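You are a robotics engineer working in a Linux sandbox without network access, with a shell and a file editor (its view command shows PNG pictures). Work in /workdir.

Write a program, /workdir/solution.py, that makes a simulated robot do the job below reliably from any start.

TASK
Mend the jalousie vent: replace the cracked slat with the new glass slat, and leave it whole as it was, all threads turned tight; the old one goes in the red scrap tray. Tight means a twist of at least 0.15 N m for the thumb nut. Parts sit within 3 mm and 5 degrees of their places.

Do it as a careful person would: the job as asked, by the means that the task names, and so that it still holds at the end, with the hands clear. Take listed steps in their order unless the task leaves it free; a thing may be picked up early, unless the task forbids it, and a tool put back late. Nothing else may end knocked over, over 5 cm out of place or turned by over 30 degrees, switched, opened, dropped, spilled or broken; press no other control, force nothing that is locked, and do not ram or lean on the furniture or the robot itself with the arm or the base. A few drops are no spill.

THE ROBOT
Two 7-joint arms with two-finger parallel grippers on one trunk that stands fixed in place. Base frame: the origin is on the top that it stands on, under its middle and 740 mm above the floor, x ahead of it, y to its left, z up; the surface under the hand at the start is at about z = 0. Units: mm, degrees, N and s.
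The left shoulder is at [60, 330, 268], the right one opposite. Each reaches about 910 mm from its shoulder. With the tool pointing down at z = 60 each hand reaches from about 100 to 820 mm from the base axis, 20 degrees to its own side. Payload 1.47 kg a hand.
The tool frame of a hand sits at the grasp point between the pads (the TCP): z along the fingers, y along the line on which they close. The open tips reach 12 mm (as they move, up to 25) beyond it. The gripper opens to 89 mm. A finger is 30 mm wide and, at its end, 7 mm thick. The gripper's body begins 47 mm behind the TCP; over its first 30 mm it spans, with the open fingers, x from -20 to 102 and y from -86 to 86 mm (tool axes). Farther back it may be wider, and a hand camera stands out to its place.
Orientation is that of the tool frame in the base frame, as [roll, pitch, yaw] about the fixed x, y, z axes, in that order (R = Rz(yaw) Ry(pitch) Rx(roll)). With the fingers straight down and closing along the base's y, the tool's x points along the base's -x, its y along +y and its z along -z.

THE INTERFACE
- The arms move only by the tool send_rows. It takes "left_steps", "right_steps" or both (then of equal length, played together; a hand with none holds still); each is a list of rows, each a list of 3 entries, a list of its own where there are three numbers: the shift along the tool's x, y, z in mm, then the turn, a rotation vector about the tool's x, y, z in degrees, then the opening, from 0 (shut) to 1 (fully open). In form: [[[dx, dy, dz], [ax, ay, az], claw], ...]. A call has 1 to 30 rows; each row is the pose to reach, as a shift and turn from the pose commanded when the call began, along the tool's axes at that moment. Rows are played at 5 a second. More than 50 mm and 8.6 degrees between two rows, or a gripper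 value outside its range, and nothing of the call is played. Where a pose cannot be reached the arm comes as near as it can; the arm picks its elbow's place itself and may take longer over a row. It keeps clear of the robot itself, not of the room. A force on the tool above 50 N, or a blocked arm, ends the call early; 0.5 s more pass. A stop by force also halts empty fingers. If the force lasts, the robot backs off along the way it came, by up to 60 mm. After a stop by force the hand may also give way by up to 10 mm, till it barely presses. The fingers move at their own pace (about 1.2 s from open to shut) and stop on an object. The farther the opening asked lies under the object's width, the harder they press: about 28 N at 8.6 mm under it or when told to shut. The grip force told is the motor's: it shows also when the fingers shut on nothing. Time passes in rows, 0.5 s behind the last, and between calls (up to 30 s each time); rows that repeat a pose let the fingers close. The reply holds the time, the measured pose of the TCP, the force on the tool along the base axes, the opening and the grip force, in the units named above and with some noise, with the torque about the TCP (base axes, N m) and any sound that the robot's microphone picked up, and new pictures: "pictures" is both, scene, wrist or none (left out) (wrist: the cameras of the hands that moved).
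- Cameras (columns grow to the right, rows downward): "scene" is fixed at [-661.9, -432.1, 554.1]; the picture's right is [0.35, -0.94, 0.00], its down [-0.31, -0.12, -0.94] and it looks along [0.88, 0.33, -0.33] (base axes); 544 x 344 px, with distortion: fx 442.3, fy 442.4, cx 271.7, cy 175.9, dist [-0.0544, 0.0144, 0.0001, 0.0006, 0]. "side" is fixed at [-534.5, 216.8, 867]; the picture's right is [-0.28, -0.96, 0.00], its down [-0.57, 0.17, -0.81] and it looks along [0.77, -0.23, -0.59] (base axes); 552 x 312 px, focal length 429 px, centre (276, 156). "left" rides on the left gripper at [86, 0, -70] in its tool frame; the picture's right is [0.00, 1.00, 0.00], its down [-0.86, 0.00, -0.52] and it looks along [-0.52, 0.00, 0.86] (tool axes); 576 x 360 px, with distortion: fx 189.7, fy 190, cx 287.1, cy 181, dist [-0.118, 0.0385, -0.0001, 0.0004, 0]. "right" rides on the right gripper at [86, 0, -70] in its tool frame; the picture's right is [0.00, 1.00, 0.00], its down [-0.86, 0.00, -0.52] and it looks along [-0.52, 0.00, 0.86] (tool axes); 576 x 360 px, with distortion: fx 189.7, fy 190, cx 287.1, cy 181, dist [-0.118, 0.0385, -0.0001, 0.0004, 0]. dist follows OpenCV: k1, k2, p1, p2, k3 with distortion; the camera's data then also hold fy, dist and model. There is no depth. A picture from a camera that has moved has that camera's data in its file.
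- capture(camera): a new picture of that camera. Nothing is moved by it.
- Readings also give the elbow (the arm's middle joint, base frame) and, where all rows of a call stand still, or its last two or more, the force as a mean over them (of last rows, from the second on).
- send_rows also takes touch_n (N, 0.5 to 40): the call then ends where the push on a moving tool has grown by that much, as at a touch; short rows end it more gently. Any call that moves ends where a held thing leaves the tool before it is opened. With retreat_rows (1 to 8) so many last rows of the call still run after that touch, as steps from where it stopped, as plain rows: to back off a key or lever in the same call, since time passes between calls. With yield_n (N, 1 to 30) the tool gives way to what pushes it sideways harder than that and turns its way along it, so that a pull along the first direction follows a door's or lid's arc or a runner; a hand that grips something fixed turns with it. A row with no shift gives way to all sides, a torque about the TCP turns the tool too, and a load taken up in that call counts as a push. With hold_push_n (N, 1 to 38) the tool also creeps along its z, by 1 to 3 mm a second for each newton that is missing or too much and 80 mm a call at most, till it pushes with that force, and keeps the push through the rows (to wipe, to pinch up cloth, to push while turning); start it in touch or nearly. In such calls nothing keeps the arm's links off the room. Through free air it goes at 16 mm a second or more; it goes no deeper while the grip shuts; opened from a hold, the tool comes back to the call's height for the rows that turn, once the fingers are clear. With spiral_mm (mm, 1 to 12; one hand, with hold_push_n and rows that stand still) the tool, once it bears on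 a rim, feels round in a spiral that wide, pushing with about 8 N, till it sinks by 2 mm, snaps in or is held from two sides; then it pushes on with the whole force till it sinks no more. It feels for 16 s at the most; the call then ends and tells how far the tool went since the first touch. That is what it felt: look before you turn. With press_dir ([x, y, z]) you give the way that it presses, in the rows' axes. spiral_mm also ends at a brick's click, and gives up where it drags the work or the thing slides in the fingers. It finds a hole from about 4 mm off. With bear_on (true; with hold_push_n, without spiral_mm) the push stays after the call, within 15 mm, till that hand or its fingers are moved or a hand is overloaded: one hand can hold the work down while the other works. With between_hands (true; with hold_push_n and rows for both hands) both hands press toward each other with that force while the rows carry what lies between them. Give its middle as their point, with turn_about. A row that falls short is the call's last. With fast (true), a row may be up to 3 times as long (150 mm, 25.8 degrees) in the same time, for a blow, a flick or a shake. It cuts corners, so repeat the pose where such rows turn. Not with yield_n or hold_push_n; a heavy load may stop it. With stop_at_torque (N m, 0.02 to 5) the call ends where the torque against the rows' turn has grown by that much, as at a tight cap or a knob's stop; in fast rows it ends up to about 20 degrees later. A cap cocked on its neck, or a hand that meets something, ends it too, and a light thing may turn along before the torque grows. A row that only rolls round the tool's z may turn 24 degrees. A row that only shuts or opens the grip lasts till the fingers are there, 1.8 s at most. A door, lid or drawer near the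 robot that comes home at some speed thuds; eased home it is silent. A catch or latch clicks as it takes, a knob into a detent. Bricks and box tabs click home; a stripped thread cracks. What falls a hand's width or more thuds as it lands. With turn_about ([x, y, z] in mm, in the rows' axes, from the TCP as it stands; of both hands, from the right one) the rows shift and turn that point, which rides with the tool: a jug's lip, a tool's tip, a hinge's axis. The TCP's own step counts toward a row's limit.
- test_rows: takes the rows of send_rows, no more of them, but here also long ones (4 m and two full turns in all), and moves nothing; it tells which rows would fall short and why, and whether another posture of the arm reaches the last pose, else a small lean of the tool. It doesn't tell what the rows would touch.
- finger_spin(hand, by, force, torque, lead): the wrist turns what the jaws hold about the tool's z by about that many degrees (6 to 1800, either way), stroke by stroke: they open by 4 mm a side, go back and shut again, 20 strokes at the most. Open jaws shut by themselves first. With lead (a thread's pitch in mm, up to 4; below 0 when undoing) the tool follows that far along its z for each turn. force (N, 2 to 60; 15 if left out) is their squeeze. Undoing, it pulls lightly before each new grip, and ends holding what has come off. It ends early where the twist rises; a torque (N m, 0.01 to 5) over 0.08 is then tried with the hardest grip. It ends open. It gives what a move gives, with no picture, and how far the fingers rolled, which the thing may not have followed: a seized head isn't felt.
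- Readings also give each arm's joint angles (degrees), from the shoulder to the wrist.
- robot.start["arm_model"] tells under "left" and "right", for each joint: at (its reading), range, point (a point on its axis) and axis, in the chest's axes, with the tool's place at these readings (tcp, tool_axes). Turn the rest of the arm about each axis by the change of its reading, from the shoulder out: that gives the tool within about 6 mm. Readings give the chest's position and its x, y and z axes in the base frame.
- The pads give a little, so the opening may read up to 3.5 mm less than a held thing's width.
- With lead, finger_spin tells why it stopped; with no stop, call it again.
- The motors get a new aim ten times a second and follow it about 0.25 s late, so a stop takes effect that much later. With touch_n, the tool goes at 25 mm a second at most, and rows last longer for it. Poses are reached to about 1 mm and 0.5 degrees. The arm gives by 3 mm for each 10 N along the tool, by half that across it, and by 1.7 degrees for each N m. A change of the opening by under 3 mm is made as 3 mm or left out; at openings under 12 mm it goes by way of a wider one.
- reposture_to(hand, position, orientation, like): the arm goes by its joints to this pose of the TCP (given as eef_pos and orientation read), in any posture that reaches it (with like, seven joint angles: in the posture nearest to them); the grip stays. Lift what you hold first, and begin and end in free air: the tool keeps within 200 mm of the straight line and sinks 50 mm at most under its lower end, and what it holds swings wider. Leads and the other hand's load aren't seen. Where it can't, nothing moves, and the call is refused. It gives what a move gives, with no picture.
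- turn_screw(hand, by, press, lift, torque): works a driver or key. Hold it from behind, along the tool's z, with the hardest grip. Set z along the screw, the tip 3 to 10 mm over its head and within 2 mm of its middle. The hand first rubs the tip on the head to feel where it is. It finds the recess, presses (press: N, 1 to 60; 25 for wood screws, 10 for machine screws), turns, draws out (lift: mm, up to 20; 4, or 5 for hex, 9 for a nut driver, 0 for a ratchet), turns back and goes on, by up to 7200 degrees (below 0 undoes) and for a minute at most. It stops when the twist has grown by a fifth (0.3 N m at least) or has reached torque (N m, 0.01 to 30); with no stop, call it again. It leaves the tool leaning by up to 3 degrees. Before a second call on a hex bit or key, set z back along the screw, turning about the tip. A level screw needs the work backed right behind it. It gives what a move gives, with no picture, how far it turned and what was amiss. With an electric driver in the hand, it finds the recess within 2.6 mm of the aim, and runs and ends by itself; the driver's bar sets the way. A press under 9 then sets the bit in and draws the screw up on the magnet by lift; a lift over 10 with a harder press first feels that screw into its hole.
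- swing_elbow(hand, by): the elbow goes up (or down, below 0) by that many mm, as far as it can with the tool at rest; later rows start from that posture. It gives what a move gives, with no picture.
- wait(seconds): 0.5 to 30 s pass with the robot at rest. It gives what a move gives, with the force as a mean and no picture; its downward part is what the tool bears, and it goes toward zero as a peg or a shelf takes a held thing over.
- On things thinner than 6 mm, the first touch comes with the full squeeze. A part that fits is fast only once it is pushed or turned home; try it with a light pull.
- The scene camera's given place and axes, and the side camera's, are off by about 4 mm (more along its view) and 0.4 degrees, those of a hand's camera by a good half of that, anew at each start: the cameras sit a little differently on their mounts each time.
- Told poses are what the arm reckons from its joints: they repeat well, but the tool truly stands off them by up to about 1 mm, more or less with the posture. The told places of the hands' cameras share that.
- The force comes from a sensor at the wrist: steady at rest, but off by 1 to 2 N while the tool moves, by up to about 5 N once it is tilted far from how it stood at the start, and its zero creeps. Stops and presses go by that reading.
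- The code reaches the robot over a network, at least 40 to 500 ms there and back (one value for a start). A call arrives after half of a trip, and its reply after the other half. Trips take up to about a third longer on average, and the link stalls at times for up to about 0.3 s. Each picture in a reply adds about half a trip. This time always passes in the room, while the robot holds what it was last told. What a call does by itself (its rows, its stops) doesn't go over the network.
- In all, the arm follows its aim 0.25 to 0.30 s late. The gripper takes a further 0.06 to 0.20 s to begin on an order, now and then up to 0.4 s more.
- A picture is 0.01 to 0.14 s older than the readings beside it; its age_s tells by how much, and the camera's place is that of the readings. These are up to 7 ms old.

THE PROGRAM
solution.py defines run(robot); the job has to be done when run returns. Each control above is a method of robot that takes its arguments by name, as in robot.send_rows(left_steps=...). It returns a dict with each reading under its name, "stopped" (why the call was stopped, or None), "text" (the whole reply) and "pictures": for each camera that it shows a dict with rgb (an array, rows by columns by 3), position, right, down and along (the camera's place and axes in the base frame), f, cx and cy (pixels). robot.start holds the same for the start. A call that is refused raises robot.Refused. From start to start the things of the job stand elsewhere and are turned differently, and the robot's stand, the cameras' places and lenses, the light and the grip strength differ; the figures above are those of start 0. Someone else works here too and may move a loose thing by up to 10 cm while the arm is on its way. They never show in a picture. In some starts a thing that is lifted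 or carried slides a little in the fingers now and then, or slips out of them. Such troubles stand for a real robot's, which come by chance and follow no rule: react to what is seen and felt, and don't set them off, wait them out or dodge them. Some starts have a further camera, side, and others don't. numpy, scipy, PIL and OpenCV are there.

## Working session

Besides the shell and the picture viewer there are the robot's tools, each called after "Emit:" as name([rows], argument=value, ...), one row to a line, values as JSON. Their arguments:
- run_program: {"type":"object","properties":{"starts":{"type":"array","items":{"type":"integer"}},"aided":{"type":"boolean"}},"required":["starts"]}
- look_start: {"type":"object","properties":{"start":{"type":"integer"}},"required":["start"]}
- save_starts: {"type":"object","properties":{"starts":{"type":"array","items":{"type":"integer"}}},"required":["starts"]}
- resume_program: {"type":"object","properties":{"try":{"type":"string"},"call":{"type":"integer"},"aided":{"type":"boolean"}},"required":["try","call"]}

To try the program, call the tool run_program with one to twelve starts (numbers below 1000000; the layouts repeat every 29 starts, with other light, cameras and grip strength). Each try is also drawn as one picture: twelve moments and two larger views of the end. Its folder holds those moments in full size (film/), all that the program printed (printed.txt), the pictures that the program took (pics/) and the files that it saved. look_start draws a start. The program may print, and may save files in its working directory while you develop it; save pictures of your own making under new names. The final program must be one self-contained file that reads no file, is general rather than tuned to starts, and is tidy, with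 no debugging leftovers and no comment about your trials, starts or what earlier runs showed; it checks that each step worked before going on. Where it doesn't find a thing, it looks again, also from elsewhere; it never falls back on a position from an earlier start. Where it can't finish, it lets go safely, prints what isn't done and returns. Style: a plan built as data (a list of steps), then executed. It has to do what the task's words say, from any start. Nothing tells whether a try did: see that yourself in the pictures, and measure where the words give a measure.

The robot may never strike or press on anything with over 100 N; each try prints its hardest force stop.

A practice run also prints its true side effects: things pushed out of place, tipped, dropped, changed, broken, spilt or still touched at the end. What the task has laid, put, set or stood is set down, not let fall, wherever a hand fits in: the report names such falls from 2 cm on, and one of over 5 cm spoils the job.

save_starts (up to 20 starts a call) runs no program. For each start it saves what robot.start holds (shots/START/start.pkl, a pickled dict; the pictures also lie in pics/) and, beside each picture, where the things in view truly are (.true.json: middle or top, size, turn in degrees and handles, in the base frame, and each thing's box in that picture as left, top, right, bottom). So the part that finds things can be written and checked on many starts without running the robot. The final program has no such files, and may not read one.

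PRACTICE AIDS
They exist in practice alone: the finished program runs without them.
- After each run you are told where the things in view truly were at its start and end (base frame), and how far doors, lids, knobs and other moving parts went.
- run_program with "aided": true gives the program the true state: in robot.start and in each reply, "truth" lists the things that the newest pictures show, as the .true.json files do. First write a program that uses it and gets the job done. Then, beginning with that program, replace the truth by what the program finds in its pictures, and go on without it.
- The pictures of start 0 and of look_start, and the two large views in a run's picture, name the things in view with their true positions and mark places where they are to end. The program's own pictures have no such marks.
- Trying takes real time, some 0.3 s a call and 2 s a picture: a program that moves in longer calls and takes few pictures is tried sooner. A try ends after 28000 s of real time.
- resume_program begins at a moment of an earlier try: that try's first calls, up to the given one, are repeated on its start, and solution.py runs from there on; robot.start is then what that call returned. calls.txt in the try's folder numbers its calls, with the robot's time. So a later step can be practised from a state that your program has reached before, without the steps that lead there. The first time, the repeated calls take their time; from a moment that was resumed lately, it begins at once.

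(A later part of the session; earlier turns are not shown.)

```bash
cd /workdir; ls; ls src dev runs; for s in 0 29 87 116; do echo "=== $s"; cat runs/008_start$s/log.txt | cut -c1-260 | head -90; done
```

```text
dev
lay.py
lay2.py
pics
runs
shots
solution.py
src
start0
view
dev:
arm0.py
carve.py
colstat.py
dimfit.py
e1.py
e2.py
e3.py
e4.py
e5.py
kin_test.py
lib0.py
lib1.py
mont.py
t_arm.py
t_col.py
t_dims.py
t_dims2.py
vis.py

runs:
003_start0
004_start0
005_start0
006_start0
006_start15
007_start0
007_start11
007_start116
007_start14
007_start145
007_start174
007_start18
007_start21
007_start29
007_start58
007_start8
007_start87
008_start0
008_start1
008_start116
008_start29
008_start87

src:
00_head.py
10_geometry.py
20_views.py
22_shapes.py
24_fit.py
30_arm.py
=== 0
up t1/1 [436.1, 154.8, 380.0] e [-0.6  0.   0. ] [0. 0. 0.] F [-0.1, -0.1, 0.0] M [0.01, -0.01, 0.0] g 88.9 0.1 J7 -152.7  
up t3/2 [423.8, -184.8, 379.5] e [-0.3  0.2 -0.5] [0. 0. 0.] F [0.2, -0.1, 0.0] M [0.01, 0.04, 0.0] g 88.9 0.1 J7 -141.2  
park t7/6 [469.7, 330.2, 429.7] e [-0.3  0.2 -0.3] [-0.2 -0.1 -0.1] F [0.3, -0.2, 0.1] M [0.02, 0.04, -0.01] g 88.9 0.1 J7 0.2  
   dq [-39.   2.  12. -10.   3.   8. 153.] dt 4.0 got-like [ 3.4 -0.1 -3.1  0.2 -0.3 -0.2  0.2]
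w t8/7 [469.7, 329.9, 429.6] e [-0.3 -0.1 -0.4] [-0.2 -0.1 -0.2] F [0.3, -0.2, 0.0] M [0.01, 0.04, -0.01] g 88.9 0.0 J7 0.2  
row t9/7 [469.7, 329.8, 434.7] e [-0.3 -0.2 -0.3] [-0.2 -0.1 -0.2] F [0.0, 0.0, -0.2] M [-0.02, -0.01, 0.0] g 88.9 0.0 J7 0.1  
park t13/12 [470.2, -330.1, 429.4] e [ 0.2 -0.1 -0.6] [ 0.   0.1 -0.1] F [0.3, 0.1, 0.1] M [-0.02, 0.04, 0.0] g 88.9 0.0 J7 0.4  
   dq [-82.  16.  46. -14.  18.   5. 141.] dt 3.9 got-like [ 2.2  0.  -2.   0.1 -0.3  0.1  0.4]
w t14/13 [470.0, -329.8, 429.5] e [ 0.   0.2 -0.5] [ 0.   0.1 -0. ] F [0.2, 0.0, 0.2] M [-0.01, 0.03, 0.01] g 88.9 0.0 J7 0.3  
row t15/14 [469.9, -329.8, 434.6] e [-0.1  0.2 -0.4] [ 0.   0.1 -0. ] F [0.2, -0.1, 0.0] M [0.02, 0.04, 0.0] g 88.9 0.0 J7 0.3  
at t19/19 [286.8, -63.7, 119.7] e [-0.2  0.3 -0.3] [-0.3  0.2  0. ] F [0.2, -0.3, 0.0] M [0.05, 0.03, 0.0] g 50.0 0.0 J7 2.1  
st t25/31 [286.8, -63.6, 120.2] e [-0.2  0.4 -0.5] [0.2 0.2 0.2] F [-0.8, 2.5, 0.1] M [0.05, 0.08, -0.02] g 28.0 22.2 J7 -125.3  
st t82/147 [286.8, -63.8, 125.9] e [-0.2  0.2 -0.7] [-0.   0.   0.1] F [-0.1, -0.2, 0.2] M [0.05, 0.02, 0.0] g 27.6 21.3 J7 -124.6  
pull t83/152 [287.0, -64.1, 141.5] e [ 0.  -0.1 -0.1] [ 0.   0.1 -0.1] F [0.0, -0.2, -0.5] M [0.03, 0.01, 0.0] g 27.6 21.2 J7 -124.6  
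== (0, 0) over t85/155 [287.1, -63.8, 139.6] e [ 0.3  0.  -0.3] [ 0.  -0.  -0.2] F [0.1, -0.3, -0.4] M [0.04, 0.01, 0.0] g 27.6 21.8 J7 -124.5  
touch t88/161 [286.9, -63.8, 126.9] e [0.1 0.  0. ] [ 0.  -0.  -0.2] F [0.1, -0.3, -0.7] M [0.05, 0.02, 0.01] g 27.6 21.9 J7 -124.4  
   at [0.1 0.  1. ]
   T [('jalousi', [419.0, -4.0, 53.0], 24.0, 0), ('thumb n', [287.0, -64.0, 107.0], -118.0, 0), ('thumb n', [551.0, 56.0, 100.0], 24.0, 0)]
up t89/166 [286.7, -63.8, 140.5] e [-0.2  0.  -0.4] [ 0.   0.1 -0.2] F [0.2, -0.2, -0.8] M [0.03, 0.03, 0.0] g 27.3 21.0 J7 -124.5  
== (0.5, 0) over t91/168 [287.7, -63.6, 139.4] e [ 0.4  0.2 -0.5] [-0.  -0.  -0.2] F [0.1, -0.3, -0.7] M [0.05, 0.02, 0.0] g 27.3 21.3 J7 -124.6  
touch t93/173 [287.2, -63.4, 133.8] e [0. 0. 0.] [0. 0. 0.] F [0.2, -0.3, 0.3] M [0.05, 0.04, 0.01] g 27.3 21.1 J7 -124.5 stopped in row 7 (right hand): the force on the tool changed by as much as was asked; the  
spiral t97/186 [285.6, -64.8, 125.9] e [0. 0. 0.] [0. 0. 0.] F [0.9, 0.1, 0.4] M [0.03, 0.01, 0.01] g 27.3 20.7 J7 -124.4 stopped in row 2 (right hand): it sank and bears again, or is held from two sides; the com ['the right tool went since the first touch: [-
   TEXT stopped in row 2 (right hand): it sank and bears again, or is held from two sides; the commanded pose is now the measured one
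   at [-1.2 -1.   0. ]
   T [('jalousi', [418.0, -5.0, 53.0], 25.0, 0), ('thumb n', [286.0, -65.0, 106.0], -116.0, 0), ('thumb n', [550.0, 56.0, 100.0], 25.0, 0)]
up t99/190 [285.5, -65.1, 139.6] e [-0.1 -0.3 -0.3] [0. 0. 0.] F [0.2, -0.1, -0.9] M [0.01, 0.03, 0.0] g 27.3 21.2 J7 -124.5  
== (0, 0.5) over t100/192 [286.8, -63.7, 139.8] e [ 0.  -0.4 -0.1] [-0.   0.  -0.2] F [0.2, -0.3, -0.7] M [0.05, 0.04, 0.0] g 27.3 20.1 J7 -124.5  
touch t103/197 [287.1, -63.2, 133.9] e [0. 0. 0.] [0. 0. 0.] F [0.1, -0.4, 0.4] M [0.05, 0.04, -0.01] g 27.3 20.2 J7 -124.4 stopped in row 7 (right hand): the force on the tool changed by as much as was asked; the  
spiral t110/213 [284.2, -65.8, 125.3] e [0. 0. 0.] [0. 0. 0.] F [0.6, 0.4, 0.4] M [0.02, 0.04, 0.0] g 27.3 21.1 J7 -124.4 stopped in row 2 (right hand): it sank and bears again, or is held from two sides; the com ['the right tool went since the first touch: [-
   TEXT stopped in row 2 (right hand): it sank and bears again, or is held from two sides; the commanded pose is now the measured one
   at [-2.6 -2.  -0.6]
   T [('jalousi', [417.0, -5.0, 53.0], 25.0, 0), ('thumb n', [285.0, -66.0, 106.0], -115.0, 0), ('thumb n', [548.0, 55.0, 100.0], 25.0, 0)]
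up t112/218 [284.3, -66.1, 139.7] e [ 0.1 -0.3  0.4] [ 0.1 -0.   0. ] F [0.3, -0.1, -0.7] M [0.01, 0.05, 0.0] g 27.3 16.9 J7 -124.5  
== (-1, 0) over t113/220 [285.7, -64.2, 140.0] e [-0.1 -0.4  0.1] [ 0.1 -0.  -0.2] F [0.2, 0.0, -0.7] M [0.0, 0.04, -0.01] g 27.3 16.8 J7 -124.5  
touch t115/225 [286.2, -63.9, 133.3] e [0. 0. 0.] [0. 0. 0.] F [0.2, -0.1, 0.3] M [0.04, 0.02, 0.0] g 27.3 16.9 J7 -124.4 stopped in row 7 (right hand): the force on the tool changed by as much as was asked; the  
spiral t125/255 [283.3, -67.2, 125.2] e [0. 0. 0.] [0. 0. 0.] F [0.7, -0.1, 0.2] M [0.03, 0.06, 0.02] g 27.3 16.3 J7 -124.2 stopped in row 2 (right hand): it sank and bears again, or is held from two sides; the com ['the right tool went since the first touch: 
   TEXT stopped in row 2 (right hand): it sank and bears again, or is held from two sides; the commanded pose is now the measured one
   at [-3.5 -3.4 -0.7]
   T [('jalousi', [415.0, -6.0, 53.0], 25.0, 0), ('thumb n', [284.0, -67.0, 106.0], -115.0, 0), ('thumb n', [547.0, 55.0, 100.0], 25.0, 0)]
up t127/260 [283.3, -66.9, 139.3] e [0.  0.3 0.1] [-0.  -0.1 -0. ] F [0.2, -0.3, -0.7] M [0.06, 0.03, 0.0] g 27.3 16.7 J7 -124.3  
== (0, -1) over t128/262 [286.7, -64.4, 139.7] e [-0.1  0.4 -0.2] [-0.2  0.  -0.2] F [0.3, -0.1, -0.8] M [0.02, 0.04, 0.0] g 27.3 16.8 J7 -124.3  
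touch t130/267 [287.0, -64.3, 133.0] e [0. 0. 0.] [0. 0. 0.] F [0.3, -0.1, 0.4] M [0.02, 0.04, 0.01] g 27.3 16.6 J7 -124.2 stopped in row 7 (right hand): the force on the tool changed by as much as was asked; the  
spiral t138/289 [290.4, -61.7, 127.9] e [0. 0. 0.] [0. 0. 0.] F [0.2, -0.7, 0.7] M [0.02, 0.06, 0.01] g 27.3 16.8 J7 -124.2 stopped in row 2 (right hand): it sank and bears again, or is held from two sides; the com ['the right tool went since the first touch: 
   TEXT stopped in row 2 (right hand): it sank and bears again, or is held from two sides; the commanded pose is now the measured one
   at [3.6 2.1 2. ]
   T [('jalousi', [415.0, -7.0, 53.0], 25.0, 0), ('thumb n', [291.0, -62.0, 109.0], -115.0, 0), ('thumb n', [546.0, 54.0, 100.0], 25.0, 0)]
up t139/293 [291.1, -61.5, 142.2] e [0.7 0.2 0.3] [ 0.1 -0.  -0. ] F [0.4, -0.1, -0.7] M [0.03, 0.05, 0.0] g 27.3 16.2 J7 -124.4  
== (1.5, 0) over t141/295 [288.5, -63.4, 139.6] e [ 0.2  0.4 -0.3] [-0.2  0.  -0.2] F [0.4, 0.0, -0.7] M [0.01, 0.05, 0.01] g 27.3 16.7 J7 -124.3  
touch t143/300 [288.5, -63.3, 132.7] e [0. 0. 0.] [0. 0. 0.] F [0.2, -0.7, 0.3] M [0.03, 0.05, 0.0] g 27.3 16.5 J7 -124.4 stopped in row 7 (right hand): the force on the tool changed by as much as was asked; the  
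spiral t148/313 [289.9, -61.3, 127.9] e [0. 0. 0.] [0. 0. 0.] F [0.4, 0.1, 0.5] M [0.03, 0.06, 0.0] g 27.3 16.9 J7 -124.4 stopped in row 2 (right hand): it sank and bears again, or is held from two sides; the com ['the right tool went since the first touch: [1
   TEXT stopped in row 2 (right hand): it sank and bears again, or is held from two sides; the commanded pose is now the measured one
   at [3.1 2.5 2. ]
   T [('jalousi', [415.0, -7.0, 53.0], 25.0, 0), ('thumb n', [291.0, -62.0, 109.0], -115.0, 0), ('thumb n', [546.0, 54.0, 100.0], 25.0, 0)]
up t150/317 [289.8, -61.7, 141.8] e [-0.1 -0.4 -0.1] [-0.  -0.  -0.1] F [0.4, -0.1, -0.8] M [0.03, 0.07, 0.01] g 27.3 17.3 J7 -124.5  
== (0, 1.5) over t151/319 [287.0, -62.8, 139.5] e [ 0.2 -0.5 -0.4] [ 0.1 -0.1 -0.2] F [0.3, -0.2, -0.6] M [0.03, 0.06, 0.0] g 27.3 16.5 J7 -124.4  
touch t154/323 [287.5, -62.4, 132.9] e [0. 0. 0.] [0. 0. 0.] F [0.2, -0.4, 0.3] M [0.04, 0.04, 0.01] g 27.3 16.6 J7 -124.3 stopped in row 7 (right hand): the force on the tool changed by as much as was asked; the  
spiral t159/335 [289.7, -60.9, 127.6] e [0. 0. 0.] [0. 0. 0.] F [0.4, 0.0, 0.3] M [0.02, 0.05, 0.01] g 27.3 16.3 J7 -124.3 stopped in row 2 (right hand): it sank and bears again, or is held from two sides; the com ['the right tool went since the first touch: [
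   TEXT stopped in row 2 (right hand): it sank and bears again, or is held from two sides; the commanded pose is now the measured one
   at [2.9 2.9 1.7]
   T [('jalousi', [415.0, -7.0, 53.0], 25.0, 0), ('thumb n', [290.0, -61.0, 109.0], -115.0, 1), ('thumb n', [546.0, 54.0, 100.0], 25.0, 0)]
up t160/339 [289.7, -60.9, 142.4] e [0.  0.  0.8] [ 0.1 -0.   0. ] F [0.4, -0.2, -0.8] M [0.04, 0.06, 0.01] g 27.3 16.8 J7 -124.4  
== (-1.5, -1.5) over t162/341 [285.7, -65.1, 139.9] e [0.4 0.2 0. ] [ 0.  -0.  -0.2] F [0.3, -0.3, -0.7] M [0.05, 0.05, 0.01] g 27.3 16.5 J7 -124.5  
touch t164/346 [285.6, -65.1, 132.7] e [0. 0. 0.] [0. 0. 0.] F [0.3, -0.3, 0.2] M [0.03, 0.05, 0.01] g 27.3 16.3 J7 -124.4 stopped in row 7 (right hand): the force on the tool changed by as much as was asked; the  
spiral t172/364 [282.5, -68.9, 124.7] e [0. 0. 0.] [0. 0. 0.] F [0.8, 0.5, 0.4] M [0.04, 0.05, 0.0] g 27.3 16.4 J7 -123.9 stopped in row 2 (right hand): it sank and bears again, or is held from two sides; the com ['the right tool went since the first touch: [-
   TEXT stopped in row 2 (right hand): it sank and bears again, or is held from two sides; the commanded pose is now the measured one
   at [-4.3 -5.1 -1.2]
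   T [('jalousi', [415.0, -7.0, 53.0], 25.0, 0), ('thumb n', [283.0, -69.0, 106.0], -114.0, 0), ('thumb n', [546.0, 54.0, 100.0], 25.0, 0)]
up t173/368 [282.5, -68.7, 138.7] e [0.  0.2 0. ] [0. 0. 0.] F [0.0, -0.2, -0.5] M [0.03, 0.01, 0.01] g 27.3 16.9 J7 -124.1  
=== 29
up t1/1 [428.8, 172.5, 379.9] e [-0.7  0.1 -0.1] [0. 0. 0.] F [-0.2, -0.6, -0.1] M [0.09, -0.03, -0.01] g 88.7 0.2 J7 -153.8  
up t2/2 [403.1, -226.3, 380.4] e [-0.4  0.3  0.4] [ 0.1 -0.1  0.1] F [0.1, -0.3, 0.0] M [0.04, 0.01, 0.0] g 88.7 0.0 J7 -140.4  
park t6/5 [469.8, 329.7, 429.7] e [-0.2 -0.3 -0.3] [-0.1 -0.1 -0.2] F [0.1, -0.6, 0.0] M [0.09, 0.02, -0.01] g 88.7 0.0 J7 -0.1  
   dq [-39.   5.  13. -13.   3.   8. 154.] dt 3.8 got-like [ 1.1 -0.1 -1.   0.2  0.  -0.2 -0.1]
w t7/6 [469.9, 329.8, 430.0] e [-0.1 -0.2  0. ] [-0.1 -0.1 -0.3] F [0.0, -0.5, -0.3] M [0.09, 0.01, -0.01] g 88.7 0.1 J7 -0.2  
row t8/7 [469.8, 329.9, 434.9] e [-0.2 -0.1 -0.1] [-0.1 -0.1 -0.3] F [-0.4, -0.4, 0.3] M [0.07, -0.06, -0.01] g 88.7 0.2 J7 -0.2  
park t12/11 [470.4, -330.1, 429.4] e [ 0.4 -0.1 -0.6] [-0.2 -0.2  0.1] F [0.1, 0.2, -0.2] M [-0.02, 0.0, 0.0] g 88.7 0.0 J7 0.2  
   dq [-78.  24.  42. -18.  22.   2. 140.] dt 3.6 got-like [ 1.3 -0.1 -1.   0.2 -0.3 -0.3  0.2]
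w t13/12 [470.3, -329.9, 429.5] e [ 0.3  0.1 -0.5] [-0.2 -0.2  0.2] F [0.0, 0.0, -0.1] M [0.02, 0.0, 0.0] g 88.7 0.1 J7 0.1  
row t13/13 [469.7, -329.8, 434.8] e [-0.3  0.2 -0.2] [-0.2 -0.2  0.2] F [-0.1, 0.2, -0.2] M [-0.02, -0.01, -0.01] g 88.7 0.1 J7 0.1  
at t17/16 [286.9, -63.6, 119.8] e [-0.1  0.4 -0.2] [-0.1  0.2  0.1] F [0.3, 0.2, -0.1] M [-0.01, 0.08, 0.0] g 50.0 0.1 J7 2.3  
st t23/27 [287.3, -64.4, 120.7] e [ 0.3 -0.4 -0. ] [-0.1  0.   0.3] F [-0.5, 0.4, 0.1] M [-0.03, 0.02, 0.01] g 28.1 24.9 J7 -125.2  
st t80/141 [286.8, -64.5, 125.9] e [-0.2 -0.5 -0.7] [0.1 0.1 0.1] F [-0.1, 0.0, 0.1] M [0.0, 0.0, 0.01] g 27.5 21.4 J7 -124.7  
pull t81/146 [287.0, -63.9, 141.4] e [ 0.   0.1 -0.2] [0.1 0.1 0.1] F [0.0, 0.2, -0.6] M [-0.01, 0.02, 0.0] g 27.5 21.7 J7 -124.8  
== (2, 0) over t83/148 [288.8, -65.1, 139.3] e [ 0.  -0.6 -0.6] [-0.  -0.1  0. ] F [-0.1, 0.3, -0.6] M [-0.03, 0.0, 0.01] g 27.5 22.1 J7 -125.0  
touch t85/153 [289.3, -64.4, 133.0] e [0. 0. 0.] [0. 0. 0.] F [-0.2, 0.1, -0.1] M [-0.02, -0.01, -0.02] g 27.5 21.5 J7 -124.9 stopped in row 7 (right hand): the force on the tool changed by as much as was asked; the  
spiral t88/164 [286.5, -64.8, 124.3] e [0. 0. 0.] [0. 0. 0.] F [0.5, 0.9, 0.5] M [-0.01, -0.02, -0.01] g 27.2 20.8 J7 -124.6 stopped in row 2 (right hand): it sank and bears again, or is held from two sides; the com ['the right tool went since the first touch:
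   TEXT stopped in row 2 (right hand): it sank and bears again, or is held from two sides; the commanded pose is now the measured one
   at [-0.3 -0.3 -1.6]
   T [('jalousi', [419.0, -4.0, 53.0], 25.0, 0), ('thumb n', [287.0, -64.0, 106.0], -114.0, 0), ('thumb n', [551.0, 56.0, 100.0], 25.0, 0)]
up t90/167 [287.0, -64.9, 138.0] e [ 0.5 -0.1 -0.3] [0. 0. 0.] F [-0.3, 0.0, -0.8] M [0.0, -0.03, 0.0] g 27.2 20.8 J7 -124.7  
== (0, 2) over t91/169 [287.0, -62.4, 140.1] e [0.2 0.1 0.2] [-0.1 -0.1  0. ] F [-0.2, 0.1, -0.7] M [0.0, -0.01, -0.01] g 27.2 20.9 J7 -124.5  
touch t93/174 [287.4, -62.4, 132.3] e [0. 0. 0.] [0. 0. 0.] F [-0.2, 0.3, 0.1] M [-0.04, -0.01, -0.01] g 27.2 20.9 J7 -124.5 stopped in row 8 (right hand): the force on the tool changed by as much as was asked; the  
spiral t99/189 [285.3, -66.6, 124.2] e [0. 0. 0.] [0. 0. 0.] F [0.4, 0.7, 0.4] M [-0.01, -0.01, -0.02] g 27.2 20.6 J7 -124.2 stopped in row 2 (right hand): it sank and bears again, or is held from two sides; the com ['the right tool went since the first touch:
   TEXT stopped in row 2 (right hand): it sank and bears again, or is held from two sides; the commanded pose is now the measured one
   at [-1.5 -2.1 -1.7]
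   T [('jalousi', [417.0, -5.0, 53.0], 25.0, 0), ('thumb n', [286.0, -66.0, 106.0], -114.0, 0), ('thumb n', [549.0, 56.0, 100.0], 25.0, 0)]
up t100/193 [285.0, -66.6, 138.7] e [-0.3  0.   0.5] [-0.   0.   0.1] F [-0.1, 0.2, -0.8] M [-0.02, -0.01, -0.01] g 27.2 20.8 J7 -124.4  
== (-2, 0) over t102/194 [284.4, -64.7, 140.1] e [-0.4 -0.2  0.2] [-0.2  0.3 -0.1] F [-0.1, -0.1, -0.7] M [0.02, -0.02, 0.0] g 27.2 20.4 J7 -124.6  
touch t104/198 [284.8, -64.2, 132.4] e [0. 0. 0.] [0. 0. 0.] F [-0.3, -0.2, 0.4] M [0.01, 0.0, 0.0] g 27.2 20.7 J7 -124.5 stopped in row 8 (right hand): the force on the tool changed by as much as was asked; the  
spiral t112/217 [283.5, -68.5, 124.3] e [0. 0. 0.] [0. 0. 0.] F [0.2, 0.5, 0.4] M [0.0, 0.0, 0.0] g 26.8 20.9 J7 -124.5 stopped in row 2 (right hand): it sank and bears again, or is held from two sides; the com ['the right tool went since the first touch: [-1.
   TEXT stopped in row 2 (right hand): it sank and bears again, or is held from two sides; the commanded pose is now the measured one
   at [-3.3 -4.  -1.6]
   T [('jalousi', [416.0, -7.0, 53.0], 25.0, 0), ('thumb n', [284.0, -68.0, 106.0], -114.0, 0), ('thumb n', [547.0, 55.0, 100.0], 25.0, 0)]
< truncated lines 168-247 >
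...386 [419.0, -1.7, 132.2] e [0. 0. 0.] [0. 0. 0.] F [0.4, -0.1, 1.2] M [0.05, 0.03, 0.01] g 22.0 28.2 J7 22.3 stopped in row 6 (right hand): the force on the tool changed by as much as was asked; the  
spiral t229/401 [416.9, -5.1, 105.6] e [0. 0. 0.] [0. 0. 0.] F [-0.3, -0.6, 1.9] M [-0.06, 0.12, -0.01] g 22.0 27.9 J7 22.9 stopped in row 2 (right hand): it sank and bears again, or is held from two sides; the com ['the right tool went since the first touch: 
   TEXT stopped in row 2 (right hand): it sank and bears again, or is held from two sides; the commanded pose is now the measured one
   at [-0.9 -0.3 -1.2]
   T [('jalousi', [419.0, -4.0, 53.0], 24.0, 0), ('keeper ', [418.0, -4.0, 87.0], 24.0, 0)]
up t231/405 [417.2, -4.7, 140.8] e [0.3 0.4 0. ] [ 0.1 -0.2  0. ] F [-0.1, -0.3, -0.4] M [0.05, -0.01, 0.0] g 22.0 28.0 J7 21.2  
== (0, 0, 0.4) over t233/406 [417.6, -3.2, 139.1] e [0.  1.3 0.3] [-0.2 -0.2  0. ] F [0.1, -0.2, -0.2] M [0.03, 0.01, 0.0] g 22.0 28.0 J7 21.5  
touch t235/411 [417.8, -3.4, 128.8] e [0. 0. 0.] [0. 0. 0.] F [0.3, -0.3, 0.0] M [0.04, 0.02, -0.01] g 22.0 28.1 J7 21.8 stopped in row 8 (right hand): the force on the tool changed by as much as was asked; the  
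spiral t239/419 [416.9, -4.6, 105.1] e [0. 0. 0.] [0. 0. 0.] F [-0.3, -0.7, 0.9] M [0.08, -0.05, -0.01] g 22.0 28.1 J7 22.7 stopped in row 2 (right hand): it sank and bears again, or is held from two sides; the com ['the right tool went since the first touch: 
   TEXT stopped in row 2 (right hand): it sank and bears again, or is held from two sides; the commanded pose is now the measured one
   at [-0.7  0.2 -1.7]
   T [('jalousi', [419.0, -4.0, 53.0], 24.0, 0), ('keeper ', [418.0, -4.0, 87.0], 25.0, 0)]
up t242/424 [417.2, -4.7, 141.1] e [ 0.3 -0.1  0.3] [0. 0. 0.] F [-0.1, -0.2, -0.2] M [0.03, -0.01, 0.0] g 22.0 28.3 J7 21.1  
== (0, 0, -0.7) over t243/425 [417.1, -4.4, 139.0] e [-0.5  0.1  0.2] [0.  0.2 0.2] F [0.0, -0.4, -0.2] M [0.05, 0.0, 0.0] g 22.0 28.1 J7 21.8  
touch t246/431 [417.6, -3.9, 116.8] e [0.  0.6 0. ] [0.  0.2 0.2] F [0.0, -0.4, -0.3] M [0.06, 0.0, 0.01] g 22.0 27.8 J7 22.8  
   at [ 0.2  0.5 10. ]
   T [('jalousi', [419.0, -4.0, 53.0], 24.0, 0), ('keeper ', [419.0, -3.0, 98.0], 24.0, 1)]
up t248/434 [418.0, -3.7, 141.5] e [0.4 0.2 0.7] [0.  0.2 0.1] F [-0.1, -0.3, -0.2] M [0.05, -0.01, 0.0] g 22.0 28.0 J7 21.7  
== (1, -1, 1) over t249/436 [418.7, -4.7, 138.6] e [-0.2  0.3 -0.2] [ 0.   0.1 -0.2] F [0.0, -0.4, -0.2] M [0.05, 0.0, 0.0] g 22.0 28.1 J7 20.4  
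touch t251/440 [418.8, -5.3, 130.6] e [0. 0. 0.] [0. 0. 0.] F [0.4, -0.4, -0.2] M [-0.01, 0.08, -0.03] g 22.0 27.8 J7 20.7 stopped in row 7 (right hand): the force on the tool changed by as much as was asked; the  
spiral t255/449 [419.1, -4.9, 118.5] e [0. 0. 0.] [0. 0. 0.] F [0.3, -0.4, 1.0] M [0.01, 0.09, 0.0] g 22.0 28.4 J7 21.0 stopped in row 2 (right hand): it sank and bears again, or is held from two sides; the com ['the right tool went since the first touch: [0.3
   TEXT stopped in row 2 (right hand): it sank and bears again, or is held from two sides; the commanded pose is now the measured one
   at [ 1.2 -1.  11.7]
   T [('jalousi', [419.0, -4.0, 53.0], 24.0, 0), ('keeper ', [420.0, -5.0, 100.0], 25.0, 5)]
up t257/453 [418.9, -4.9, 140.5] e [-0.2  0.  -0.3] [0. 0. 0.] F [0.0, -0.4, -0.2] M [0.02, 0.01, -0.04] g 22.0 28.2 J7 20.1  
== (-3, 0, 0) over t258/455 [416.3, -5.5, 138.5] e [ 1.4  0.2 -0.3] [ 0.3 -0.2  0.1] F [4.7, 1.7, -1.5] M [0.03, 0.05, 0.0] g 22.0 28.1 J7 21.0  
touch t259/458 [414.5, -6.3, 137.8] e [0. 0. 0.] [0. 0. 0.] F [-0.2, -0.5, 0.7] M [0.06, -0.06, 0.0] g 22.0 27.9 J7 21.1 stopped in row 3 (right hand): the force on the tool changed by as much as was asked; the  
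spiral t265/471 [416.6, -5.0, 104.1] e [0. 0. 0.] [0. 0. 0.] F [0.2, -0.4, 1.5] M [0.0, 0.08, 0.02] g 22.0 27.7 J7 22.1 stopped in row 2 (right hand): it sank and bears again, or is held from two sides; the com ['the right tool went since the first touch: [0.8
   TEXT stopped in row 2 (right hand): it sank and bears again, or is held from two sides; the commanded pose is now the measured one
   at [-1.1 -0.  -2.7]
   T [('jalousi', [418.0, -4.0, 53.0], 24.0, 0), ('keeper ', [417.0, -5.0, 87.0], 25.0, 0)]
up t268/476 [416.0, -5.3, 140.8] e [-0.6 -0.3  0. ] [ 0.  -0.1 -0. ] F [0.3, -0.2, -0.5] M [0.02, 0.04, 0.0] g 22.0 28.7 J7 20.5  
=== 116
up t1/1 [418.6, 196.4, 379.9] e [-0.4 -0.6 -0.1] [-0.  -0.1 -0. ] F [0.0, -0.5, -0.1] M [0.07, -0.01, 0.0] g 88.8 0.1 J7 -155.2  
up t2/2 [365.9, -139.4, 379.8] e [-0.2 -0.1 -0.2] [0. 0. 0.] F [0.0, 0.2, 0.4] M [-0.05, 0.01, 0.0] g 88.8 0.0 J7 -139.9  
park t6/5 [469.7, 329.9, 429.7] e [-0.3 -0.1 -0.3] [0.1 0.  0. ] F [0.4, 0.0, -0.1] M [0.01, 0.06, -0.01] g 88.8 0.0 J7 0.3  
   dq [-38.   8.  14. -16.   5.   8. 155.] dt 4.0 got-like [ 2.  -0.1 -1.7  0.2 -0.3 -0.1  0.3]
w t7/7 [469.7, 329.8, 429.7] e [-0.3 -0.2 -0.3] [ 0.1 -0.1 -0.1] F [0.1, 0.0, -0.1] M [0.01, 0.01, 0.0] g 88.8 0.0 J7 0.2  
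row t8/7 [470.3, 330.0, 434.6] e [ 0.3  0.  -0.4] [ 0.1 -0.  -0.1] F [0.0, 0.1, 0.1] M [-0.01, 0.0, 0.01] g 88.8 0.1 J7 0.2  
park t12/12 [469.9, -329.9, 429.7] e [-0.1  0.1 -0.3] [-0.1  0.  -0.1] F [-0.2, 0.2, 0.4] M [-0.04, -0.02, 0.0] g 88.8 0.0 J7 0.3  
   dq [-59.  14.  20. -19.   8.   7. 140.] dt 3.9 got-like [ 1.5 -0.  -1.2  0.  -0.4  0.   0.3]
w t13/13 [469.8, -329.7, 429.7] e [-0.2  0.3 -0.3] [-0.2 -0.   0.1] F [-0.1, 0.3, 0.5] M [-0.05, 0.0, 0.0] g 88.8 0.1 J7 0.2  
row t14/14 [470.1, -329.9, 434.5] e [ 0.1  0.1 -0.5] [-0.2 -0.   0.1] F [-0.2, 0.1, 0.4] M [-0.02, -0.02, 0.0] g 88.8 0.0 J7 0.2  
at t18/18 [286.4, -63.8, 120.0] e [-0.6  0.2  0. ] [-0.1  0.1 -0. ] F [-0.3, -0.2, 0.6] M [0.01, -0.04, 0.01] g 50.0 0.0 J7 2.3  
st t24/29 [286.5, -63.6, 120.5] e [-0.5  0.4 -0.2] [0.  0.1 0.3] F [-1.3, 3.2, 0.4] M [-0.02, 0.02, -0.02] g 28.0 17.9 J7 -125.3  
st t80/145 [286.7, -64.0, 125.6] e [-0.3  0.  -1. ] [ 0.1 -0.   0.1] F [-0.2, 0.2, 0.5] M [0.04, -0.07, 0.01] g 27.6 19.2 J7 -124.6  
pull t82/149 [286.5, -64.6, 141.4] e [-0.5 -0.6 -0.2] [ 0.2 -0.1 -0.1] F [0.0, -0.3, -0.4] M [0.03, 0.03, -0.01] g 27.6 19.0 J7 -124.6  
set t91/162 [300.3, -199.7, 25.1] e [0. 0. 0.] [0. 0. 0.] F [0.3, -0.2, 1.3] M [0.05, 0.0, 0.01] g 19.6 0.1 J7 -19.2 stopped in row 5 (right hand): the force on the tool changed by as much as was asked; the  
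at t98/168 [551.0, 55.2, 121.3] e [-0.  -0.8  1.3] [ 0.1 -0.2 -0.1] F [-0.2, -0.2, 0.9] M [0.02, -0.01, 0.0] g 49.6 0.1 J7 4.8  
st t104/179 [550.3, 56.4, 121.4] e [-0.7  0.4  0.7] [ 0.2 -0.1  0. ] F [-1.8, 1.2, 0.4] M [0.04, 0.01, -0.02] g 28.0 20.9 J7 -117.9  
st t160/283 [550.6, 55.9, 126.6] e [-0.4 -0.1 -0. ] [ 0.3 -0.   0.3] F [-2.3, 2.0, 1.3] M [-0.02, 0.11, 0.0] g 27.6 19.0 J7 -118.6  
pull t162/287 [551.2, 54.9, 142.0] e [ 0.2 -1.1  0.4] [ 0.2 -0.1  0. ] F [0.1, -0.3, -0.3] M [0.03, 0.03, 0.01] g 27.6 18.4 J7 -118.9  
set t173/304 [370.5, -299.9, 28.0] e [0. 0. 0.] [0. 0. 0.] F [-0.4, 0.0, 1.2] M [-0.03, 0.0, -0.01] g 27.6 18.7 J7 -29.8 stopped in row 5 (right hand): the force on the tool changed by as much as was asked; the  
bar t182/313 [472.2, 20.5, 107.4] e [-1.4 -0.3 -0.6] [ 0.   0.1 -0. ] F [0.1, 0.2, 1.1] M [-0.04, 0.04, 0.0] g 40.0 0.1 J7 23.6  
grip t184/315 [472.3, 20.5, 107.7] e [-1.3 -0.3 -0.3] [ 0.   0.1 -0. ] F [0.2, -0.1, 0.9] M [0.02, 0.02, 0.0] g 22.0 24.1 J7 23.6  
lift t186/321 [471.3, 19.9, 143.4] e [-1.  -0.6 -0.3] [-0.3  0.1 -0. ] F [-1.4, -0.4, -1.3] M [0.02, -0.13, 0.0] g 22.0 24.1 J7 22.7  
== (0, 0, 0) over t188/324 [471.6, 20.0, 140.1] e [-0.7 -0.5  0.4] [-0.4  0.1  0. ] F [-0.2, 0.0, 0.1] M [-0.01, 0.0, 0.0] g 22.0 23.5 J7 22.7  
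touch t191/331 [471.7, 19.9, 126.8] e [0. 0. 0.] [0. 0. 0.] F [0.9, 0.5, 0.1] M [-0.03, -0.06, 0.04] g 22.0 23.8 J7 22.5 stopped in row 9 (right hand): the force on the tool changed by as much as was asked; the  
   at [-0.8 -0.3 19.1]
   T [('jalousi', [419.0, -4.0, 53.0], 24.0, 0), ('keeper ', [418.0, -4.0, 100.0], 24.0, 5)]
up t192/334 [471.5, 19.8, 141.5] e [-0.2 -0.1 -0.2] [ 0.2 -0.8  0. ] F [0.1, 0.0, -0.6] M [0.04, -0.11, -0.01] g 22.0 23.6 J7 22.3  
== (1, 0, 0) over t194/337 [472.0, 21.3, 138.5] e [-1.2  0.4 -1.2] [-0.4 -0.2  0. ] F [-2.2, -0.8, -0.2] M [-0.02, 0.03, -0.04] g 22.0 23.7 J7 23.0  
touch t196/343 [472.4, 20.9, 130.7] e [0. 0. 0.] [0. 0. 0.] F [-0.9, -0.7, -0.4] M [0.05, -0.02, 0.01] g 22.0 24.3 J7 23.1 stopped in row 6 (right hand): the force on the tool changed by as much as was asked; the  
spiral t217/397 [473.9, 14.7, 104.8] e [0. 0. 0.] [0. 0. 0.] F [1.7, 1.0, 4.5] M [-0.09, 0.04, 0.11] g 22.0 23.5 J7 24.5  ['the right tool went since the first touch: [0.6, -6.4, -3.0]']
   TEXT None
   at [-0.9 -5.9 -2.9]
   T [('jalousi', [419.0, -8.0, 53.0], 23.0, 0), ('keeper ', [417.0, -9.0, 87.0], 23.0, 0)]
up t220/403 [473.2, 13.8, 138.7] e [-0.7 -0.9 -3. ] [ 0.2 -0.4  0. ] F [-0.3, -0.8, -1.5] M [0.04, -0.28, 0.16] g 22.0 24.2 J7 23.5  
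== (0, 1, 0) over t221/406 [471.1, 20.2, 136.8] e [-0.8 -1.2 -2.9] [-0.1  0.4 -0.1] F [-0.8, -1.3, 0.3] M [-0.13, 0.03, 0.24] g 22.0 23.5 J7 22.3  
touch t224/413 [471.2, 19.8, 123.9] e [0. 0. 0.] [0. 0. 0.] F [0.0, -0.1, 2.6] M [-0.16, 0.17, 0.08] g 22.0 23.7 J7 22.8 stopped in row 9 (right hand): the force on the tool changed by as much as was asked; the  
   at [-1.3 -0.2 16.2]
   T [('jalousi', [418.0, -9.0, 53.0], 23.0, 0), ('keeper ', [415.0, -5.0, 100.0], 24.0, 5)]
up t226/418 [470.2, 20.0, 140.9] e [-1.   0.2 -0.8] [ 0.2 -0.8 -0.2] F [-2.6, -2.0, -1.2] M [-0.02, -0.13, 0.18] g 22.0 23.8 J7 22.7  
== (-1.5, 0, 0) over t227/421 [470.5, 20.2, 139.9] e [-0.4  0.3  0.2] [-0.1 -0.  -0.2] F [-2.1, -1.2, 0.0] M [-0.09, 0.17, 0.03] g 22.0 24.1 J7 22.6  
touch t230/429 [471.0, 20.0, 123.8] e [0. 0. 0.] [0. 0. 0.] F [0.1, 0.4, 1.2] M [-0.02, -0.08, 0.01] g 22.0 23.6 J7 23.0 stopped in row 10 (right hand): the force on the tool changed by as much as was asked; the 
   at [-1.4  0.1 16.1]
   T [('jalousi', [418.0, -9.0, 53.0], 23.0, 0), ('keeper ', [416.0, -5.0, 100.0], 24.0, 5)]
up t232/434 [470.9, 19.9, 141.8] e [-0.1 -0.1  0.1] [ 0.7 -0.7  0. ] F [0.0, -0.2, -0.4] M [0.05, -0.13, 0.02] g 22.0 24.2 J7 22.2  
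== (0, -1.5, 0) over t234/436 [471.9, 19.3, 139.7] e [-1.   0.2  0. ] [ 0.4 -0.4 -0.1] F [-1.8, -0.6, -0.6] M [0.02, -0.08, -0.02] g 22.0 23.7 J7 22.1  
touch t236/442 [472.3, 18.9, 132.5] e [0. 0. 0.] [0. 0. 0.] F [-1.8, -0.5, -0.3] M [-0.03, -0.07, 0.01] g 22.0 24.3 J7 22.3 stopped in row 6 (right hand): the force on the tool changed by as much as was asked; the  
spiral t246/468 [472.0, 14.9, 104.8] e [0. 0. 0.] [0. 0. 0.] F [-0.4, 0.0, 1.9] M [-0.03, -0.13, 0.02] g 22.0 24.2 J7 22.9 stopped in row 2 (right hand): it sank and bears again, or is held from two sides; the com ['the right tool went since the first touch: [
   TEXT stopped in row 2 (right hand): it sank and bears again, or is held from two sides; the commanded pose is now the measured one
   at [-2.6 -5.  -2.9]
   T [('jalousi', [416.0, -10.0, 53.0], 23.0, 0), ('keeper ', [415.0, -9.0, 87.0], 23.0, 0)]
up t249/475 [471.2, 14.9, 141.6] e [-0.8  0.  -0.1] [ 0.  -0.1  0.1] F [-3.3, -1.1, -1.3] M [0.06, -0.27, 0.0] g 22.0 23.8 J7 21.9  
== (2, 2, 0) over t250/478 [470.8, 22.1, 139.0] e [-2.5 -1.  -0.7] [-0.6  1.   0.3] F [-6.1, -3.3, 0.5] M [-0.2, 0.34, 0.1] g 22.0 23.6 J7 22.0  
touch t253/486 [472.5, 22.4, 127.0] e [0. 0. 0.] [0. 0. 0.] F [-2.8, -0.8, 0.6] M [-0.16, 0.17, 0.0] g 22.0 24.2 J7 22.2 stopped in row 9 (right hand): the force on the tool changed by as much as was asked; the  
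   at [ 1.   1.6 19.3]
   T [('jalousi', [418.0, -8.0, 53.0], 23.0, 0), ('keeper ', [416.0, -3.0, 103.0], 25.0, 5)]
up t255/490 [470.8, 21.8, 140.0] e [-1.7 -0.6 -1.7] [ 0.2 -1.2  0.1] F [-4.2, -1.6, -2.0] M [0.04, -0.21, -0.01] g 22.0 23.8 J7 22.3  
== (0, 0, 0.4) over t256/493 [471.3, 21.2, 139.7] e [-1.   0.7  0. ] [ 0.  -0.1 -0.1] F [-4.3, -1.2, 1.2] M [-0.22, 0.42, -0.1] g 22.0 24.2 J7 22.0  
touch t259/501 [472.6, 21.2, 124.7] e [0. 0. 0.] [0. 0. 0.] F [-0.7, -0.1, 0.2] M [-0.08, 0.09, 0.0] g 22.0 24.2 J7 22.4 stopped in row 10 (right hand): the force on the tool changed by as much as was asked; the 
   at [ 0.6  0.5 17. ]
   T [('jalousi', [418.0, -8.0, 53.0], 23.0, 0), ('keeper ', [417.0, -5.0, 101.0], 25.0, 5)]
up t261/506 [472.0, 20.7, 141.0] e [-0.6 -0.5 -0.7] [ 0.2 -0.7  0.1] F [-2.4, -0.9, -1.6] M [0.01, -0.13, 0.01] g 22.0 23.9 J7 22.1  
== (0, 0, -0.7) over t262/509 [472.6, 20.3, 139.8] e [ 0.3 -0.2  0.1] [ 0.1 -0.7  0.4] F [0.4, -0.6, -0.3] M [-0.1, -0.07, 0.25] g 22.0 23.9 J7 22.7  
touch t265/517 [472.2, 19.9, 127.4] e [0. 0. 0.] [0. 0. 0.] F [0.3, -0.4, 0.1] M [-0.03, 0.01, 0.1] g 22.0 24.1 J7 23.2 stopped in row 9 (right hand): the force on the tool changed by as much as was asked; the  
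   at [-0.3 -0.5 19.7]
   T [('jalousi', [418.0, -8.0, 53.0], 23.0, 0), ('keeper ', [416.0, -5.0, 103.0], 24.0, 6)]
up t267/522 [471.5, 20.0, 140.7] e [-0.7  0.1 -1. ] [ 0.  -0.3  0.1] F [-2.3, -1.6, -1.6] M [0.05, -0.19, 0.12] g 22.0 24.6 J7 22.8  
== (1, -1, 1) over t268/525 [471.7, 21.1, 138.9] e [-1.9  1.1 -0.8] [ 0.2 -0.1 -0.7] F [-4.1, -0.4, -1.3] M [0.02, 0.04, -0.26] g 22.0 24.5 J7 21.8  
touch t270/530 [472.0, 21.1, 137.5] e [0. 0. 0.] [0. 0. 0.] F [-2.6, -0.6, 0.4] M [-0.11, 0.12, -0.04] g 22.0 23.8 J7 21.6 stopped in row 4 (right hand): the force on the tool changed by as much as was asked; the  
spiral t279/552 [471.8, 25.2, 121.7] e [0. 0. 0.] [0. 0. 0.] F [-0.1, 0.9, 0.1] M [-0.05, 0.04, 0.04] g 22.0 23.8 J7 21.1 stopped in row 2 (right hand): it sank and bears again, or is held from two sides; the com ['the right tool went since the first touch: [-
   TEXT stopped in row 2 (right hand): it sank and bears again, or is held from two sides; the commanded pose is now the measured one
   at [ 1.5  4.5 14. ]
   T [('jalousi', [418.0, -8.0, 53.0], 23.0, 0), ('keeper ', [415.0, -2.0, 99.0], 26.0, 4)]
up t281/557 [471.9, 25.7, 142.1] e [0.1 0.5 0.4] [ 0.2 -0.4 -0.1] F [0.7, 0.2, -0.7] M [0.04, -0.04, 0.01] g 22.0 23.6 J7 20.8  
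== (-3, 0, 0) over t282/560 [471.1, 19.5, 141.7] e [1.5 0.2 2. ] [ 0.2 -1.  -0.2] F [4.0, 2.4, 0.0] M [0.02, -0.09, -0.08] g 22.0 24.0 J7 22.5  
touch t284/564 [471.2, 19.5, 137.3] e [0. 0. 0.] [0. 0. 0.] F [2.6, 1.6, -0.4] M [0.05, -0.2, -0.03] g 22.0 23.9 J7 22.5 stopped in row 4 (right hand): the force on the tool changed by as much as was asked; the  
spiral t294/589 [470.8, 25.6, 104.5] e [0. 0. 0.] [0. 0. 0.] F [0.6, 0.6, 1.7] M [-0.01, -0.09, 0.01] g 22.0 24.4 J7 20.5 stopped in row 2 (right hand): it sank and bears again, or is held from two sides; the com ['the right tool went since the first touch: [-
   TEXT stopped in row 2 (right hand): it sank and bears again, or is held from two sides; the commanded pose is now the measured one
   at [ 0.7  5.3 -3.2]
   T [('jalousi', [418.0, -8.0, 53.0], 23.0, 0), ('keeper ', [414.0, -2.0, 87.0], 26.0, 0)]
up t297/596 [470.7, 25.3, 141.5] e [-0.1 -0.3 -0.2] [ 0.1  0.2 -0. ] F [-2.0, -0.3, -1.6] M [-0.01, -0.11, -0.03] g 22.0 24.1 J7 19.5  
```

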